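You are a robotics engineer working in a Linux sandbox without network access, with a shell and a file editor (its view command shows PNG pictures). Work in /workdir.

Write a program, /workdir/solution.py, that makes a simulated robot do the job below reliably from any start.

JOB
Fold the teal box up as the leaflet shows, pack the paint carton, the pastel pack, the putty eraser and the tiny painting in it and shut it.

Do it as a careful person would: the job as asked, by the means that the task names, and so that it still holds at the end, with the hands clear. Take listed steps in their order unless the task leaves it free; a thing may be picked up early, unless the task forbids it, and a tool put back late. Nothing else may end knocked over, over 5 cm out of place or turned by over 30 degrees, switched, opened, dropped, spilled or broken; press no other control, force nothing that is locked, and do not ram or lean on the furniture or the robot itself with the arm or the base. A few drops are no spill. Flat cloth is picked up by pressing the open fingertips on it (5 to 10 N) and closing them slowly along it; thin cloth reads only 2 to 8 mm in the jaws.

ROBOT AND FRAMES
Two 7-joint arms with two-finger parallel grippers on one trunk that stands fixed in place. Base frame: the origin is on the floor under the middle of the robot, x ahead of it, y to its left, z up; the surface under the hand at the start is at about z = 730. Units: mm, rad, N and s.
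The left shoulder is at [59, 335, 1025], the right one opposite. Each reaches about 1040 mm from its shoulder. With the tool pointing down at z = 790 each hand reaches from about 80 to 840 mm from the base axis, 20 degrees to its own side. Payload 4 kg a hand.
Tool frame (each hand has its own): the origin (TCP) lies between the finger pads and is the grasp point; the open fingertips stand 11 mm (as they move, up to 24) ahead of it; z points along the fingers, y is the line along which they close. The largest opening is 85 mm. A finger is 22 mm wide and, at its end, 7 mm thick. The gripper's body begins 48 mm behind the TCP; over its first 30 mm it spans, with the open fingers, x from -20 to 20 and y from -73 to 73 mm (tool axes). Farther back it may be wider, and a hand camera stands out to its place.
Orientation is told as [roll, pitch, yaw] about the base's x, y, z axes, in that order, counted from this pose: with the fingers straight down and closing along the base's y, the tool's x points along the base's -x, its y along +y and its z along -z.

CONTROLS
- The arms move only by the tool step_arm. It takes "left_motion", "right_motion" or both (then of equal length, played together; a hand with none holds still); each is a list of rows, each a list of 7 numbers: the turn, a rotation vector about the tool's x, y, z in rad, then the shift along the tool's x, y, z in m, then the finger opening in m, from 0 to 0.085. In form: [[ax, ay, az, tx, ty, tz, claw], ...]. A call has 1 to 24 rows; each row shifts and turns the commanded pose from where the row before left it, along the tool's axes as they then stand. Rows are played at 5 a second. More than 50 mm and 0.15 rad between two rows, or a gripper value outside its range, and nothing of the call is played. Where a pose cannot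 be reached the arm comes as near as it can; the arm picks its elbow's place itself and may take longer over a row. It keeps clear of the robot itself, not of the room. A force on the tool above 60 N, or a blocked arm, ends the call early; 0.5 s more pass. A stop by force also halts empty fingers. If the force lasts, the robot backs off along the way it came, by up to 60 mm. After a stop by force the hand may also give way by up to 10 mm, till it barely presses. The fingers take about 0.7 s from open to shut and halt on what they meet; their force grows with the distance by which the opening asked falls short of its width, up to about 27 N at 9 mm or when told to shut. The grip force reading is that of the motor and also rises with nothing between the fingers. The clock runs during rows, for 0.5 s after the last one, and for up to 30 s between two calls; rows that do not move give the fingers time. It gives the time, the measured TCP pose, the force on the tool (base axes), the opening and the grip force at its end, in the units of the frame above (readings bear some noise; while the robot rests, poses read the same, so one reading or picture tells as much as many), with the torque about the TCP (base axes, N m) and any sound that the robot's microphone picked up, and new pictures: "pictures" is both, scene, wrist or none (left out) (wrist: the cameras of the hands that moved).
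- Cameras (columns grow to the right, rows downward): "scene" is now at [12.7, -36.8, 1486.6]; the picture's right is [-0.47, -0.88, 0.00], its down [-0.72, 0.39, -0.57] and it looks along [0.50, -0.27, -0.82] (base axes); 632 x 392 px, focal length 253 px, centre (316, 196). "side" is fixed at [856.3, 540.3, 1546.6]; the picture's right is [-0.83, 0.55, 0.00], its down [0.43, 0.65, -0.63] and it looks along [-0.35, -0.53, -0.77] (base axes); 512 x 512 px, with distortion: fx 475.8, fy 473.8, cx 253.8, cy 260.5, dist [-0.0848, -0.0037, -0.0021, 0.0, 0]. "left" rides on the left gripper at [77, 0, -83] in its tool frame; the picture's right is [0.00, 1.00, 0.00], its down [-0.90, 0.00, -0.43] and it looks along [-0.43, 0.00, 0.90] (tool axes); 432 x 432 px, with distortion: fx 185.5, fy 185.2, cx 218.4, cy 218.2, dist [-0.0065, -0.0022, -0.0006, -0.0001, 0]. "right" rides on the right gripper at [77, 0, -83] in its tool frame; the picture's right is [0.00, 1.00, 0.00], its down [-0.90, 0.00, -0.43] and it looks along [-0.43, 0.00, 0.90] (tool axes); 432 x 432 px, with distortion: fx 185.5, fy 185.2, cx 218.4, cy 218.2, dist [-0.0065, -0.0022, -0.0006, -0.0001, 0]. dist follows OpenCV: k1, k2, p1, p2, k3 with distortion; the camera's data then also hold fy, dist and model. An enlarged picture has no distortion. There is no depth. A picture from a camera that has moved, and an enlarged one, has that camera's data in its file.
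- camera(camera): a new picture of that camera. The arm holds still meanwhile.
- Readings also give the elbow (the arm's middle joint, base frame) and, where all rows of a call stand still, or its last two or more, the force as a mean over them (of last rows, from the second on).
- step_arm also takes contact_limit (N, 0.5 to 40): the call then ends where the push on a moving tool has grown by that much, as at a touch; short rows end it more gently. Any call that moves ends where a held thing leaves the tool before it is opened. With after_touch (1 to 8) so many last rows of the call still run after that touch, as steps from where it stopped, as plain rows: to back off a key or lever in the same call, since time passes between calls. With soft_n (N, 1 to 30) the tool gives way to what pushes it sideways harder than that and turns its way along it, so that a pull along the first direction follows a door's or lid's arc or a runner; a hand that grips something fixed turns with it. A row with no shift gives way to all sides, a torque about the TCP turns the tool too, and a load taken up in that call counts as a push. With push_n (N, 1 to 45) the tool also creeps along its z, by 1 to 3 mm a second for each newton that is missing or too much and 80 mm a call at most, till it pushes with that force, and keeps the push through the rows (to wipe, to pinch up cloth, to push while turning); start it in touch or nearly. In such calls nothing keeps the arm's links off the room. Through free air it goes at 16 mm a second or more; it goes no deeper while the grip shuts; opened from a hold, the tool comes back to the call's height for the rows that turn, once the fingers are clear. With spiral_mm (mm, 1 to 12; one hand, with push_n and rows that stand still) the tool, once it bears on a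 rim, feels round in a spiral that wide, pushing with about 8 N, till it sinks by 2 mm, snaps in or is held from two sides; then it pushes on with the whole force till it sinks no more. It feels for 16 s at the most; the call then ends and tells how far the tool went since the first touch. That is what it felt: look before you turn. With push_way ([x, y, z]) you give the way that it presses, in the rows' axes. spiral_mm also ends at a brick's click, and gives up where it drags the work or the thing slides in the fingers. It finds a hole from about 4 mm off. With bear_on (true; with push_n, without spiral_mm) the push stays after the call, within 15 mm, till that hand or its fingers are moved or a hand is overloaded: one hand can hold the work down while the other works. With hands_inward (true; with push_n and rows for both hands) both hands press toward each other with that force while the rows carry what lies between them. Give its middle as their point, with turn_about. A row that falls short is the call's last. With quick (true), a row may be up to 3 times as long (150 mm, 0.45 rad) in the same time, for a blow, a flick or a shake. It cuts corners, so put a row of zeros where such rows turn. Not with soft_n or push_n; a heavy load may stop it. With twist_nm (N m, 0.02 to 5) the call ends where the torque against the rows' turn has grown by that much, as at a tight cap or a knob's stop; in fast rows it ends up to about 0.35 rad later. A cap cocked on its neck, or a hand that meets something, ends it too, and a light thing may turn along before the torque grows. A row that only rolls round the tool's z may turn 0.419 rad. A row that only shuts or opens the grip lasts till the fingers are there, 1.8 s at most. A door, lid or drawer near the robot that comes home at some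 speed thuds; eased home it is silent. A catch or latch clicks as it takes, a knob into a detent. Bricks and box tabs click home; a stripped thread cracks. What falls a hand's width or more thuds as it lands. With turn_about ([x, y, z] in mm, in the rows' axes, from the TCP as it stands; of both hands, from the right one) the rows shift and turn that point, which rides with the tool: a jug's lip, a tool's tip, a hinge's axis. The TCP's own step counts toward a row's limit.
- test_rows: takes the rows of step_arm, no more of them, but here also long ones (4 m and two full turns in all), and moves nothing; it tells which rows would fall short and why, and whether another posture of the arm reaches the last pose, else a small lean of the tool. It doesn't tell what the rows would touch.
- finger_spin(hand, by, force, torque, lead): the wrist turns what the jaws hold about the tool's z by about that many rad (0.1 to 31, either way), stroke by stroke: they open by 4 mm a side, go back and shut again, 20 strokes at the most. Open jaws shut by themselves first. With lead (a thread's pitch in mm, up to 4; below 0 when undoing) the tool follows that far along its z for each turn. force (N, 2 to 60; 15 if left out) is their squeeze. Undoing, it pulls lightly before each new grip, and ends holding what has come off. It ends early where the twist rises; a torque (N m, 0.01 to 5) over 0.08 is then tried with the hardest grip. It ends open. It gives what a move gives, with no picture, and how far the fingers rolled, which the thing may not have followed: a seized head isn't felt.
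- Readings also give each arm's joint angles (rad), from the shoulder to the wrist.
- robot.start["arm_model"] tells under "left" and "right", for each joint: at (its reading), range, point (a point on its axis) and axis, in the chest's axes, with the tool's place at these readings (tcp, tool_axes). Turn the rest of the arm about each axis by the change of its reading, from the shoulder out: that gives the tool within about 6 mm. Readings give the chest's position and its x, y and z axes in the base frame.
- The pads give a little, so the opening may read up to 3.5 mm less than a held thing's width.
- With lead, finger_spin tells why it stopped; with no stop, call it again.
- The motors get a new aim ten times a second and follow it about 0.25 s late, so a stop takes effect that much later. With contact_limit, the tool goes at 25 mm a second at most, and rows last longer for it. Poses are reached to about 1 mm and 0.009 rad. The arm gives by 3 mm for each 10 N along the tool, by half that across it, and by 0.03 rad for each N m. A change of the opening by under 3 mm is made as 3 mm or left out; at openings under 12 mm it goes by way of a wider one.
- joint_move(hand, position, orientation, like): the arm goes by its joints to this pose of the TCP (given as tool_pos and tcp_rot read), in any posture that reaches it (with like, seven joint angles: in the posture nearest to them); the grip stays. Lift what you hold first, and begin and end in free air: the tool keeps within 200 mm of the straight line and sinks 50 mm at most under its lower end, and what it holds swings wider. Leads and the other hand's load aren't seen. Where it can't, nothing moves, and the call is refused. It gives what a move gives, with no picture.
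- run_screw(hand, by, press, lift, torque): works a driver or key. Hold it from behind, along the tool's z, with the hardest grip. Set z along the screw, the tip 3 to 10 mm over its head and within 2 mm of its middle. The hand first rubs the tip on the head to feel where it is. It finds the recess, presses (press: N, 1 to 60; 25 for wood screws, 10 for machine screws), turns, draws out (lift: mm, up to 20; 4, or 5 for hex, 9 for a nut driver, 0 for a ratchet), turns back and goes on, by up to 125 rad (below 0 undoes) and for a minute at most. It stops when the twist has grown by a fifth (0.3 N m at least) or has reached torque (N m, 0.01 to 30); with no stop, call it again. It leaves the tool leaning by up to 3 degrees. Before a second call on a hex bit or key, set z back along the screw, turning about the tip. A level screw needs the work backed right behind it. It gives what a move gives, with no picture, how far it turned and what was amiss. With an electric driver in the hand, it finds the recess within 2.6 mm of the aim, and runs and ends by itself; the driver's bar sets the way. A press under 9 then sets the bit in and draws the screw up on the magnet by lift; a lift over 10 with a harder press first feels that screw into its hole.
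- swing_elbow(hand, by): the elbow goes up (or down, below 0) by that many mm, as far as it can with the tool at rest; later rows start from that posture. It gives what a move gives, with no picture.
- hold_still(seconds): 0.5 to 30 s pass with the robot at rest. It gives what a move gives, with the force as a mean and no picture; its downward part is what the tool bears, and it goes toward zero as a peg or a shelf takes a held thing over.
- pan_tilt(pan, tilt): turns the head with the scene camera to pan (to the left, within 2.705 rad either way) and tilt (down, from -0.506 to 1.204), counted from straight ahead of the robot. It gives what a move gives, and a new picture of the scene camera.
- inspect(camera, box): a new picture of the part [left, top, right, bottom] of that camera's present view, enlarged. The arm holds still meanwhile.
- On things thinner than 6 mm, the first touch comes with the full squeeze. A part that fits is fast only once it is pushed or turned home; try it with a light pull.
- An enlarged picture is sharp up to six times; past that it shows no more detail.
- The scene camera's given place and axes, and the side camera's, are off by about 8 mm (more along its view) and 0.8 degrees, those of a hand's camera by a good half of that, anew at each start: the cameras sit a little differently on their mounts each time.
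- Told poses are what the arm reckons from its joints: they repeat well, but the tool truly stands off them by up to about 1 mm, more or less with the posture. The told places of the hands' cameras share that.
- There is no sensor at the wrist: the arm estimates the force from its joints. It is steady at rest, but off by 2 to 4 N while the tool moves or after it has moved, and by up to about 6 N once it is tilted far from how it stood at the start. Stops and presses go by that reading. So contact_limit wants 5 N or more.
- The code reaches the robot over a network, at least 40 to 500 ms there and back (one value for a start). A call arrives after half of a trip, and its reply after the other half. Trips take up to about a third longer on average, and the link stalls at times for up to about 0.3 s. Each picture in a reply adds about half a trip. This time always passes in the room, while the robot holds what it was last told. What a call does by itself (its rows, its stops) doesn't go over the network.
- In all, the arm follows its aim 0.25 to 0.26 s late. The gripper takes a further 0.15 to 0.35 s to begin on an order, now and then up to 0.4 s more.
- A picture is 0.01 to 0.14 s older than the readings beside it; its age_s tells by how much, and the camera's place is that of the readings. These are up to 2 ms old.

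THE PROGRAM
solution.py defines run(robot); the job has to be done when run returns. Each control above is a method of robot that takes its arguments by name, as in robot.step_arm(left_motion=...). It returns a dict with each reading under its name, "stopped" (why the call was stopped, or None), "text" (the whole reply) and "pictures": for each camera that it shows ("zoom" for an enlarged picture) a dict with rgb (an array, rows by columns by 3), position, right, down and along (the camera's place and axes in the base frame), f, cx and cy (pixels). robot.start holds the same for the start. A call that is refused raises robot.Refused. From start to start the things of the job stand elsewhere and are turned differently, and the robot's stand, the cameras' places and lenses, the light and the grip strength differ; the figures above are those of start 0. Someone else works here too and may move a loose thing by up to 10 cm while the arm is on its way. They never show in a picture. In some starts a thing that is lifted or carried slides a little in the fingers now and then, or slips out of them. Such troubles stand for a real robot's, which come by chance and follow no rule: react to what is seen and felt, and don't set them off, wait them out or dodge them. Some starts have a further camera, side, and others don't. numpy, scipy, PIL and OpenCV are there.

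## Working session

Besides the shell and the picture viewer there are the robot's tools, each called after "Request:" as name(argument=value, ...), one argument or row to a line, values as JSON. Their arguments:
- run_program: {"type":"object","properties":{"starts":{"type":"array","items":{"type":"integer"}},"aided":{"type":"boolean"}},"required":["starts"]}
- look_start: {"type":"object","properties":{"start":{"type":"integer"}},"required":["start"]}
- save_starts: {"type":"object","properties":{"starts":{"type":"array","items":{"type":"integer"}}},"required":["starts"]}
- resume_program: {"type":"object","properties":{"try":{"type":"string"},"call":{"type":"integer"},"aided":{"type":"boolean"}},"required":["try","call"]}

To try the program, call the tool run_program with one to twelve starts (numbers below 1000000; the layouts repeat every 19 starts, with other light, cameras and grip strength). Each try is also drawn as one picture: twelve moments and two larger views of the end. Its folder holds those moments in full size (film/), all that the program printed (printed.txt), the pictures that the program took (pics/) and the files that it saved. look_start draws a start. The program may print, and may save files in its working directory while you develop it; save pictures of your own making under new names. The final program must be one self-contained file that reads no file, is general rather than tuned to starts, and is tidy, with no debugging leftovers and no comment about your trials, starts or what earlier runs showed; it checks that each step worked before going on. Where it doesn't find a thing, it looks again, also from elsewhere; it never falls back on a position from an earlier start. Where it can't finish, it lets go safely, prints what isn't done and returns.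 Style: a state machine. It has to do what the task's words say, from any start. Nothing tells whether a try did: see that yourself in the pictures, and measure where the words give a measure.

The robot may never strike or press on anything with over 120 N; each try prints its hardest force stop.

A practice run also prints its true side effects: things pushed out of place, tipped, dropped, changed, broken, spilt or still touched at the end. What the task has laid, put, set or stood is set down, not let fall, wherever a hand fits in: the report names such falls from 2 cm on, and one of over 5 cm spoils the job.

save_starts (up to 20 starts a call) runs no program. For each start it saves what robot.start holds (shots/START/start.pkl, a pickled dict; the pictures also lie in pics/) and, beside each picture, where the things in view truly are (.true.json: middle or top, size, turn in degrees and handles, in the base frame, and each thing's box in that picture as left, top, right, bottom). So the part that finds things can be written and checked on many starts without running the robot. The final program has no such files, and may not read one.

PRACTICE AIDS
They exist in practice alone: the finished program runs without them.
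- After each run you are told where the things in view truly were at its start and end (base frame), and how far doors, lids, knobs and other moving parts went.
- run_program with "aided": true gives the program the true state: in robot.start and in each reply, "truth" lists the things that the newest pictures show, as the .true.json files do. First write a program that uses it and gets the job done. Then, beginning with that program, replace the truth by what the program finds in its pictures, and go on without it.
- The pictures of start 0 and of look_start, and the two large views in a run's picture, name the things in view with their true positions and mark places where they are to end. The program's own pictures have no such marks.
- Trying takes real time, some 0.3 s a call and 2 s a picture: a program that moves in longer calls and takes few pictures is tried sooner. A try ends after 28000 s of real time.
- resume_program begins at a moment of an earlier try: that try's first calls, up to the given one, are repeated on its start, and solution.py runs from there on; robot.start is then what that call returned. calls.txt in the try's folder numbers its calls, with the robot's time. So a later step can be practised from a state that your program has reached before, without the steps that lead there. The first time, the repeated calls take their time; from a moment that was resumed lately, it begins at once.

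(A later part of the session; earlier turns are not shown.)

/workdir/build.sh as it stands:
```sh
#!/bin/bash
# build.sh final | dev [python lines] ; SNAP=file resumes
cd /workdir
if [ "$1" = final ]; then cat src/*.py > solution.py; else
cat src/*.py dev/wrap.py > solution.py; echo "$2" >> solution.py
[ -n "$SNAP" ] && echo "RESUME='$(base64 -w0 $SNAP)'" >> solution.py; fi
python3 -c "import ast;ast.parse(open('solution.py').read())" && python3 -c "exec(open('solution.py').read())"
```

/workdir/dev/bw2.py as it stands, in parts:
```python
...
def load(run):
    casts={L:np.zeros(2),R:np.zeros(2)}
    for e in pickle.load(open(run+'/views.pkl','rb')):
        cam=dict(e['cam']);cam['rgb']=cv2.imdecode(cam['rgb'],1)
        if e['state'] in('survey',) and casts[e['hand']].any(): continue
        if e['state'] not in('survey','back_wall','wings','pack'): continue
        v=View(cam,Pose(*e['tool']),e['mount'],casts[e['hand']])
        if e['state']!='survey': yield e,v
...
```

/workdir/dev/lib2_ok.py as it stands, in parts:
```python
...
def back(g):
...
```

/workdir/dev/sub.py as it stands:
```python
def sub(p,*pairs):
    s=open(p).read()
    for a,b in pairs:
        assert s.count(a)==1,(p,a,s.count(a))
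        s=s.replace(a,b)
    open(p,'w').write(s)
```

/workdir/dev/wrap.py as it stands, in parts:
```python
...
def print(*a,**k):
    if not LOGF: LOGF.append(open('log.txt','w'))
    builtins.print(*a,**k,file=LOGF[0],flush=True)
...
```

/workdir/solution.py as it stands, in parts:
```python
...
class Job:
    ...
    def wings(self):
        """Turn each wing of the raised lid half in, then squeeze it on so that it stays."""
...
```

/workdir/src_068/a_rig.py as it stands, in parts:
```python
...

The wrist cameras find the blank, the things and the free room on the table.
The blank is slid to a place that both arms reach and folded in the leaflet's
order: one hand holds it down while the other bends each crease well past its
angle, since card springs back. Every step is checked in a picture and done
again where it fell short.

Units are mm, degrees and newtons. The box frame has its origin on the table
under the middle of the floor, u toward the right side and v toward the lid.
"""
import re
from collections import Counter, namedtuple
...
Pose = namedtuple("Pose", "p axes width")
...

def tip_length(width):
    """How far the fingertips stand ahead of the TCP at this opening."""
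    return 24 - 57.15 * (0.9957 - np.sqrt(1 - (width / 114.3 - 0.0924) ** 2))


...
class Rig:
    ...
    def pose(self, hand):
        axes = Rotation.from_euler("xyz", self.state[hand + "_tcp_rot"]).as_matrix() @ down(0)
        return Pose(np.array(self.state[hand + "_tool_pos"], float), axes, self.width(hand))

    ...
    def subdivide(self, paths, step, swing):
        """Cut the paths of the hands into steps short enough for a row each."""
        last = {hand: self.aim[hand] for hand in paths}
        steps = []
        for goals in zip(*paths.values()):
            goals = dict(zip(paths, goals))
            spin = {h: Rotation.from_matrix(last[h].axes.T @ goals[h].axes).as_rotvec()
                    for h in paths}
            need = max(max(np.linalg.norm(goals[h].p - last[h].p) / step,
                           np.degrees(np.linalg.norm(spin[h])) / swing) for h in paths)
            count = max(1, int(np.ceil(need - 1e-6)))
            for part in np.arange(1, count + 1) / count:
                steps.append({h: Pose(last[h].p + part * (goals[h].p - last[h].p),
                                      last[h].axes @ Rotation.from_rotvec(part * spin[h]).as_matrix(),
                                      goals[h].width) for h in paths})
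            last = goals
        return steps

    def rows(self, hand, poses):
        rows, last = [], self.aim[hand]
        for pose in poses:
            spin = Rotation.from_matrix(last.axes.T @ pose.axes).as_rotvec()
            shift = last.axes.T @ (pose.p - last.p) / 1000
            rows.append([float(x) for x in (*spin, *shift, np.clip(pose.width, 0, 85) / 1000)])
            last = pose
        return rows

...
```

```bash
cd /workdir; cat runs/080_start152/log.txt | sed -e 's/| r \[[^|]*|//' | cut -c1-210
```

```text
== back_wall #247 t589
  #254 sh 0.75 mv [-2.7 -1.6] err [-0.6  0.8] -0.1 | RBE=87 LBE=88 RS=89 LS=89 FW=89 WT=89 FL=46 IW=90 RFE=90 LFE=90 |
  #258 sh 0.75 mv [ 0.2 -0.2] err [-0.6  0.4] 0.1 |  |
        pinch #261 l [ -0.4 282.5  12.7] F[0.8 3.1 5.2] w3 el498  
   raise_back #266 l [ -0.4 255.5 167.4] F[-0.6 -0.3 -0.2] w60 el477  FL=48 [ 0.8 -0.3]
    push_back #272 l [ 0.2 82.6 58.9] F[1.9 3.4 4.1] w0 el577  BW=82 RBE=89 LID=26 [ 1.6 -3.7]
     set_back #277 l [  0.3 340.5 149.6] F[-0.1  0.7  0.4] w0 el529  BW=45 RBE=87 [ 1.7 -3.6]
  #281 sh 0.57 mv [ 1.1 -4.1] err [-0.5 -0.9] 0.4 |  | LID 18/26? BW 43/45
== back_wall #281 t671
== wing_room #281 t671
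   push_along #288 l [ -5.  399.9 259.2] F[ 0.7 -1.2  0.1] w85 el483  
== wings #288 t686
  #291 sh 0.82 mv [-2.5 -1. ] err [-0.5 -0.4] -0.3 | LID=15 | BW 41/45?
  #295 sh 0.75 mv [0.5 1.2] err [-0.6  0.5] -0.1 | BW=43 |
  come_to_wing #298 l [124.6 175.3 126.5] F[0.8 1.5 1.4] w45 el479  q -0.41 1.03 -0.37 0.97 -0.13 1.58 0.26
   leave_wing #304 l [126.5 181.2 250.5] F[ 0.3  1.  -0.1] w40 el406  q -0.30 0.60 -0.52 1.25 0.29 1.37 0.84
  #306 sh 0.56 mv [-0.9 -0.2] err [-0.7 -0.3] 0.1 |  | BW 42/43 RWg 56/0?
== wings #306 t737
  come_to_wing #309 l [143.  164.1 125.4] F[0.5 0.2 0.9] w40 el490  q -0.50 0.88 -0.44 1.28 -0.17 1.19 0.27
   leave_wing #315 l [130.3 192.4 249.1] F[ 0.1 -0.4  0.8] w62 el384  q -0.21 0.57 -0.29 1.26 0.15 1.33 0.05
  #318 sh 0.64 mv [0.  0.3] err [-1.  -0.2] 0.2 | BW=45 | BW 42/45 RWg 86/0?
== wings #318 t780
  come_to_wing #320 l [-124.6  171.5  130.1] F[0.4 1.  0.5] w45 el679  q -1.66 1.00 -1.59 2.45 0.87 0.62 2.54
   leave_wing #326 l [-122.1  169.7  251.2] F[ 0.2  1.2 -1. ] w40 el511  q -1.82 0.48 -1.91 2.13 0.24 1.01 1.89
  #328 sh 0.55 mv [-0.3 -1.1] err [-0.9 -1. ] 0.2 |  | BW 43/45 LWg 64/0?
== wings #328 t813
  come_to_wing #330 l [-143.8  163.8  128.1] F[0.5 0.5 0.2] w40 el689  q -1.50 1.04 -1.60 2.31 0.72 0.88 2.59
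   leave_wing #337 l [-123.1  182.6  249.6] F[ 0.6  0.2 -1.9] w62 el665  q -1.75 0.97 -2.00 2.20 0.54 1.04 2.60
  #339 sh 0.56 mv [10.1 -0.2] err [ 0.  -0.6] 0.9 |  | BW 44/44 LWg 68/0?
== wings #339 t848
  come_to_wing #341 l [-143.9  161.2  129.8] F[ 0.5  1.  -0.1] w40 el699  q -1.42 1.10 -1.61 2.21 0.75 1.00 2.61
   leave_wing #347 l [-125.3  178.7  250.2] F[ 0.8  0.3 -1.3] w62 el680  q -1.63 1.00 -1.96 2.11 0.59 1.11 2.63
  #349 sh 0.63 mv [-0.7 -0.5] err [-0.5 -1.1] 0.5 |  | BW 43/46 LWg 90/0?
== wings #349 t882
== pack #353 t890
  #355 sh 0.84 mv [-1.9 -3.9] err [ 0.5 -2.4] -0.0 | LWg=90 FL=44 | BW 38/46?
== pick #355 t894 <pastel q0.91 e[ 1.  -0.2] -0> <paint  q0.70 e[0.5 0.9] 0>
== put #360 t906
   STOP 362 stopped in row 7 (right hand): the held thing left the tool; the commanded pose is now the measured one

== pack #362 t909
  #364 sh 0.80 mv [ 0.2 -0.3] err [ 0.8 -2.7] -0.0 | RWg=90 | BW 38/45?
== pick #364 t914 <pastel q0.94 e[0.1 0.5] 0> <paint  q0.81 e[0.2 0.5] 0>
== pick #366 t918 <pastel q0.93 e[ 0.5 -0.1] 0> <paint  q0.71 e[1.2 0.7] 0>
== put #371 t927 (check_grip z41.0 w28.1 g20) [paint  q0.36 off[ 0.7 -2. ] e[0.6 2. ] -0] (leave z8.6 w28.1 g20)
== pack #379 t943
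  #381 sh 0.78 mv [-0.6  0.1] err [ 0.2 -2.6] -0.0 |  | BW 38/45? [paint  q0.70 off[1.2 3.1] e[-1.  -4.1] -1]
== pick #381 t947 <putty  q0.84 e[-0.6  0.3] 0> <pastel q0.85 e[1.2 0.8] 0>
== put #386 t958 (check_grip z41.7 w48.1 g19) [pastel q0.43 off[ 0.6 -1.5] e[0.9 1. ] 0] (leave z9.0 w48.1 g19)
== pack #394 t974
  #396 sh 0.73 mv [0.6 0.1] err [ 0.8 -2.5] -0.0 |  | BW 38/45? [paint  q0.74 off[1.2 3.6] e[-1.1 -3.1] 1] [pastel q0.85 off[-2.  -0.2] e[1.2 0.8] 0]
== pick #396 t978 <putty  q0.74 e[1.6 0. ] -0>
== put #401 t990 (check_grip z42.8 w44.8 g20) [putty  q0.35 off[2.2 3.7] e[-2.1 -4.3] 0] (leave z10.0 w44.8 g20)
== pack #409 t1008
  #411 sh 0.74 mv [-0.2  0.1] err [ 0.6 -2.4] -0.0 |  | BW 38/45? [paint  q0.72 off[1.7 3.2] e[-1.9 -1.8] 1] [pastel q0.71 off[-4.   0.2] e[3.1 0.3] 1] [putty  q0.56 off[-1.2 -3.1] e[ 0.8 -1.6] 2]
== pick #411 t1011 <tiny p q0.87 e[ 1.5 -1.7] 0>
== put #416 t1022 (check_grip z40.2 w69.9 g20) [tiny p q0.45 off[-4.9 -1. ] e[ 4.8 -0.7] -1] (leave z9.3 w69.9 g20)
== pack #424 t1040
  #426 sh 0.75 mv [ 0.2 -0. ] err [ 0.4 -2.4] 0.2 |  | BW 38/45? [paint  q0.66 off[-4.4  4.1] e[ 4.3 -2.5] 1] [pastel q0.70 off[-5.5  0. ] e[4.6 0.7] 0] [putty  q0.55 off[-1.8 -2.7] e[ 1.2 -2. ] 2] [tiny p q0.8
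== shut #426 t1042
    push_back #432 l [-0.9 83.2 58.5] F[1.8 3.9 1.6] w0 el646  BW=87 RBE=89 LID=21 [-1.3  0.2]
     roll_lid #435 l [ 0.3 48.1 58.1] F[1.4 2.7 1.9] w82 el457  BW=90 LBE=90 LID=69 [-1.3 -0.2]
  #440 sh 0.90 mv [-2.4 -1.9] err [-1.1 -1. ] 0.0 |  | LID 70/69
    tuck_flap #451 l [ 0.6 46.  45. ] F[ 0.3 -0.1  3.9] w78 el335  BW=87 LID=92 FL=87 [ 0.6 -0.6]
    press_lid #457 l [ -0.   66.3 104.9] F[ 0.4 -0.2  0. ] w78 el350  
  #460 sh 0.70 mv [ 1.6 -1.8] err [ 0.8 -1.1] -0.1 | LID=94 WT=87 FL=85 IW=93 | LID 91/94
END done #461 t1126 BW=88 RBE=89 LBE=89 LID=94 RS=89 LS=89 FW=89 RWg=90 LWg=90 WT=87 FL=85 IW=93 RFE=90 LFE=90
```

```bash
cd /workdir; ls runs/080_start152 runs/080_start152/film; sed -n '78,95p' runs/080_start152/calls.txt | cut -c1-250; ls runs/080_start152/pics | head -50
```

```text
runs/080_start152:
calls.txt
film
film.png
log.txt
pics
printed.txt
snap_0247_back_wall.bin
snap_0281_back_wall.bin
snap_0281_wing_room.bin
snap_0288_wings.bin
snap_0306_wings.bin
snap_0318_wings.bin
snap_0328_wings.bin
snap_0339_wings.bin
snap_0349_wings.bin
snap_0353_pack.bin
snap_0355_pick.bin
snap_0360_put.bin
snap_0362_pack.bin
snap_0364_pick.bin
snap_0366_pick.bin
snap_0371_put.bin
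snap_0379_pack.bin
snap_0381_pick.bin
snap_0386_put.bin
snap_0394_pack.bin
snap_0396_pick.bin
snap_0401_put.bin
snap_0409_pack.bin
snap_0411_pick.bin
snap_0416_put.bin
snap_0424_pack.bin
snap_0426_shut.bin
snap_0461_done.bin
solution.py
views.pkl

runs/080_start152/film:
00_0s.png
01_58s.png
02_97s.png
03_125s.png
04_197s.png
05_304s.png
06_431s.png
07_609s.png
08_779s.png
09_922s.png
10_1063s.png
11_1126s.png
78 178.5 s camera
79 182.3 s step_arm
80 183.4 s step_arm
81 185.0 s step_arm
82 186.0 s step_arm
83 186.9 s step_arm
84 187.9 s step_arm
85 192.2 s step_arm
86 194.2 s step_arm
87 197.2 s step_arm
88 197.2 s camera
89 200.3 s step_arm
90 204.6 s step_arm
91 205.8 s step_arm
92 206.9 s step_arm
93 219.5 s hold_still
94 222.6 s step_arm
95 223.8 s step_arm
287_left.json
287_left.png
294_left.json
294_left.png
298_left.json
298_left.png
308_scene.json
308_scene.png
314_scene.json
314_scene.png
319_scene.json
319_scene.png
322_left.json
322_left.png
332_left.json
332_left.png
337_left.json
337_left.png
349_left.json
349_left.png
362_left.json
362_left.png
372_left.json
372_left.png
384_left.json
384_left.png
395_left.json
395_left.png
401_right.json
401_right.png
403_right.json
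403_right.png
410_right.json
410_right.png
412_right.json
412_right.png
414_right.json
414_right.png
421_right.json
421_right.png
428_right.json
428_right.png
430_right.json
430_right.png
436_right.json
436_right.png
444_right.json
444_right.png
446_right.json
446_right.png
```

```bash
cd /workdir; sed -n '328,340p' runs/080_start152/calls.txt; python3 - <<'E'
import pickle,cv2,numpy as np
D=pickle.load(open('runs/080_start152/views.pkl','rb'))
ims=[]
for e in D:
    if e['call'] in (306,318,328,339,349):
        im=cv2.imdecode(e['cam']['rgb'],1)[:,:,::-1]
        im=cv2.resize(im[60:300,96:336],None,fx=2,fy=2,interpolation=cv2.INTER_CUBIC)
        ims.append(np.clip(im*1.5,0,255).astype(np.uint8));print(e['call'],e['true'])
cv2.imwrite('pics/w152.png',np.hstack(ims[2:]))
E
```

```text
328 812.8 s camera
329 815.8 s step_arm
330 818.5 s step_arm
331 822.9 s step_arm
332 824.0 s step_arm
333 827.5 s step_arm
334 828.2 s step_arm
335 840.8 s hold_still
336 843.5 s step_arm
337 846.1 s step_arm
338 848.3 s step_arm
339 848.4 s camera
340 851.1 s step_arm
306 (np.float64(454.7999999881996), np.float64(160.21999999999997), np.float64(730.0), np.float64(3.380569175970385e-05))
318 (np.float64(455.2000598985901), np.float64(160.41999991030377), np.float64(730.0), np.float64(-0.17159707707022))
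328 (np.float64(454.7999999881996), np.float64(160.21999999999997), np.float64(730.0), np.float64(3.380569175970385e-05))
339 (np.float64(464.00169071220347), np.float64(159.61992840917497), np.float64(730.0), np.float64(-4.849321178538226))
349 (np.float64(463.80164297111975), np.float64(159.61993240190995), np.float64(730.0), np.float64(-4.71207553676311))
```

View /workdir/pics/w152.png

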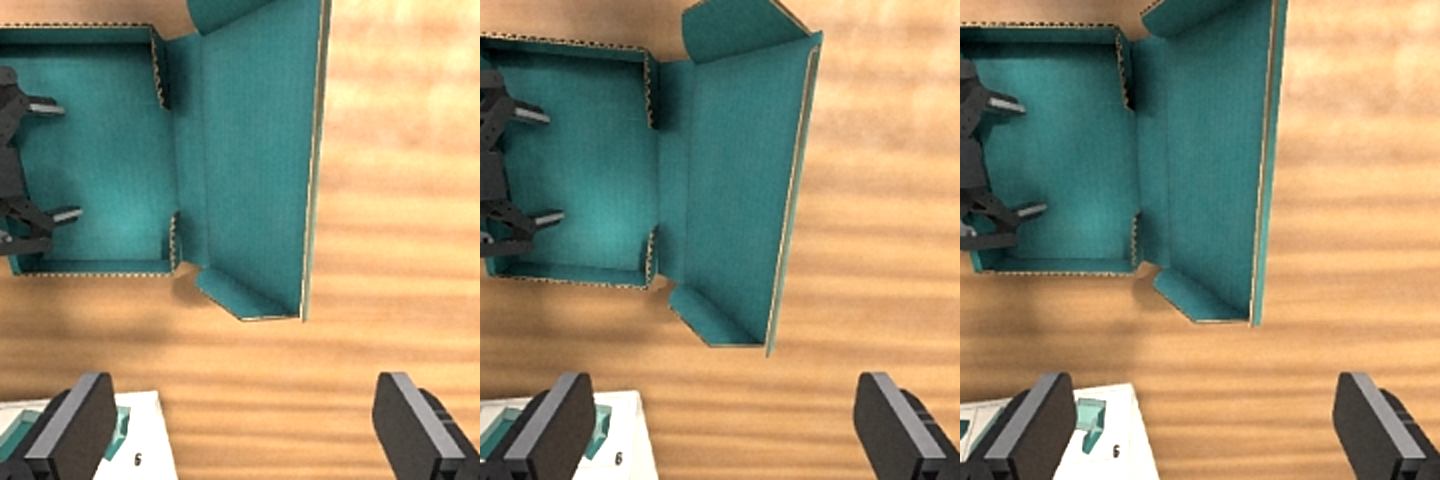

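```bash
cd /workdir; rm -rf src_080; cp -r src src_080; ./build.sh final; awk 'length>100{print FILENAME": "FNR": "$0}' src/*.py; python3 -m pyflakes solution.py 2>&1 | head; python3 - <<'E'
import ast,re,collections
s=open('/workdir/solution.py').read();t=ast.parse(s)
names=collections.Counter(re.findall(r'[A-Za-z_]\w*',s))
for n in ast.walk(t):
    if isinstance(n,(ast.FunctionDef,ast.ClassDef)) and names[n.name]<2: print('unused',n.name)
    if isinstance(n,ast.Name) and isinstance(n.ctx,ast.Store) and names[n.id]<2: print('unused var',n.id)
    if isinstance(n,ast.Attribute) and isinstance(n.ctx,ast.Store) and names[n.attr]<2: print('unused attr',n.attr)
    if isinstance(n,ast.FunctionDef):
        used={x.id for x in ast.walk(n) if isinstance(x,ast.Name) and isinstance(x.ctx,ast.Load)}
        for a in n.args.args:
            if a.arg not in used and a.arg!='self': print('unused arg',n.name,a.arg)
        for x in ast.walk(n):
            if isinstance(x,ast.Name) and isinstance(x.ctx,ast.Store) and x.id not in used and x.id!='_': print('unused local',n.name,x.id)
print(len(s.split('\n')))
E
```

```text
src/a_rig.py: 198:                                       last[h].axes @ Rotation.from_rotvec(part * spin[h]).as_matrix(),
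src/e_folder.py: 380:         stages = ((25, 42, 38), (40, 41, 36), (50, 40, 36), (60, 40, 38), (66, 60, 40), (70, 75, 40))
python3.13: No module named pyflakes
unused run
1911
```

```bash
cd /workdir; ls pics | grep -i leaf
```

```text
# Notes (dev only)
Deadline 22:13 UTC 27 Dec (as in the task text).
```

```bash
cd /workdir; python3 - <<'E'
exec(open('dev/sub.py').read())
sub('src/a_rig.py',
('''The wrist cameras find the blank, the things and the free room on the table.
The blank is slid to a place that both arms reach and folded in the leaflet's
order: one hand holds it down while the other bends each crease well past its
angle, since card springs back. Every step is checked in a picture and done
again where it fell short.
''','''The wrist cameras find the blank, the things and the free room on the table.
The blank is slid to a place that both arms reach and folded in the leaflet's
order: sides, front ears, front wall with its tabs, back ears, back wall and
wings. Then the things go in and the lid is shut with its flap tucked in.

One hand holds the box down while the other bends each crease well past its
angle, since card springs back. The inner wall and the flap are turned up a
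little ahead of their turn, as handles for the walls that they hang on. Every
step is checked in a picture and done again where it fell short.
'''),
('''                steps.append({h: Pose(last[h].p + part * (goals[h].p - last[h].p),
                                      last[h].axes @ Rotation.from_rotvec(part * spin[h]).as_matrix(),
                                      goals[h].width) for h in paths})
''','''                steps.append({h: between(last[h], goals[h], part) for h in paths})
'''),
('''            spin = {h: Rotation.from_matrix(last[h].axes.T @ goals[h].axes).as_rotvec()
                    for h in paths}
            need = max(max(np.linalg.norm(goals[h].p - last[h].p) / step,
                           np.degrees(np.linalg.norm(spin[h])) / swing) for h in paths)
''','''            need = max(max(np.linalg.norm(goals[h].p - last[h].p) / step,
                           np.linalg.norm(spin(last[h], goals[h])) / np.radians(swing))
                       for h in paths)
'''),
('''            spin = Rotation.from_matrix(last.axes.T @ pose.axes).as_rotvec()
            shift = last.axes.T @ (pose.p - last.p) / 1000
            rows.append([float(x) for x in (*spin, *shift, np.clip(pose.width, 0, 85) / 1000)])
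''','''            shift = last.axes.T @ (pose.p - last.p) / 1000
            opening = np.clip(pose.width, 0, 85) / 1000
            rows.append([float(x) for x in (*spin(last, pose), *shift, opening)])
'''),
('''def tip_length(width):''','''def spin(start, end):
    """The rotation vector from one pose to another, in the axes of the first."""
    return Rotation.from_matrix(start.axes.T @ end.axes).as_rotvec()


def between(start, end, part):
    """The pose part of the way from one to another, with the opening of the second."""
    return Pose(start.p + part * (end.p - start.p),
                start.axes @ Rotation.from_rotvec(part * spin(start, end)).as_matrix(), end.width)


def tip_length(width):'''))
sub('src/e_folder.py',
('''        stages = ((25, 42, 38), (40, 41, 36), (50, 40, 36), (60, 40, 38), (66, 60, 40), (70, 75, 40))
''','''        stages = ((25, 42, 38), (40, 41, 36), (50, 40, 36), (60, 40, 38), (66, 60, 40),
                  (70, 75, 40))
'''))
E
for f in src/*.py; do echo "$f: $(head -c 3 $f | xxd -p) ... $(tail -c 3 $f | xxd -p)"; done; ./build.sh final; grep -n -B3 -A1 '^# -----' solution.py | cat -A | grep -v '^--$' | cut -c1-60 | head -60
```

```text
src/a_rig.py:  ... 
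src/b_model.py:  ... 
src/c_vision.py:  ... 
src/d_room.py:  ... 
src/e_folder.py:  ... 
src/e_packer.py:  ... 
src/f_job.py:  ... 
39-    """A carried thing left the fingers."""$
40-$
41-$
42:# -------------------------------------------------------
43-$
--$
123-        return Pose(self.to_base(point) - axes[:, 2] * t
124-$
125-$
126:# ------------------------------------------------------
127-$
--$
287-    def picture(self, hand):$
288-        return self.robot.camera(camera=hand)["pictures"
289-$
290:# ------------------------------------------------------
291-$
--$
439-                          for name, panel in PANELS.item
440-$
441-$
442:# ------------------------------------------------------
443-$
--$
643-    return max(best + np.arange(-1.5, 2, 0.5), key=evide
644-$
645-$
646:# ------------------------------------------------------
647-$
--$
713-$
714-$
715-$
716:# ------------------------------------------------------
717-$
--$
891-                   key=cost)$
892-$
893-$
894:# ------------------------------------------------------
895-$
--$
1294-        self.rig.shift(R, 60 * Z)$
1295-$
1296-$
1297:# -----------------------------------------------------
1298-$
--$
1395-        return True$
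1396-$
1397-$
1398:# -----------------------------------------------------
1399-$bash: xxd: command not found
bash: xxd: command not found
bash: xxd: command not found
bash: xxd: command not found
bash: xxd: command not found
bash: xxd: command not found
bash: xxd: command not found
bash: xxd: command not found
bash: xxd: command not found
bash: xxd: command not found
bash: xxd: command not found
bash: xxd: command not found
bash: xxd: command not found
bash: xxd: command not found
```

```bash
cd /workdir; python3 - <<'E'
import glob
for i,f in enumerate(sorted(glob.glob('src/*.py'))):
    s=open(f).read().strip('\n')+'\n'
    open(f,'w').write(('\n\n' if i else '')+s)
E
./build.sh final; python3 -c "
import re;s=open('solution.py').read();print([m.start() for m in re.finditer(r'\n{4,}',s)], max(map(len,s.split('\n'))))"; BW=44 python3 dev/dry.py "[(450,60,0),(560,90,0)]" 330; ./build.sh dev ""; python3 -c "
print({s:s%19 for s in range(171,190)})"
```

```text
[] 100
(450, 60, 0) el-240 
(560, 90, 0) el-223 
{171: 0, 172: 1, 173: 2, 174: 3, 175: 4, 176: 5, 177: 6, 178: 7, 179: 8, 180: 9, 181: 10, 182: 11, 183: 12, 184: 13, 185: 14, 186: 15, 187: 16, 188: 17, 189: 18}
```

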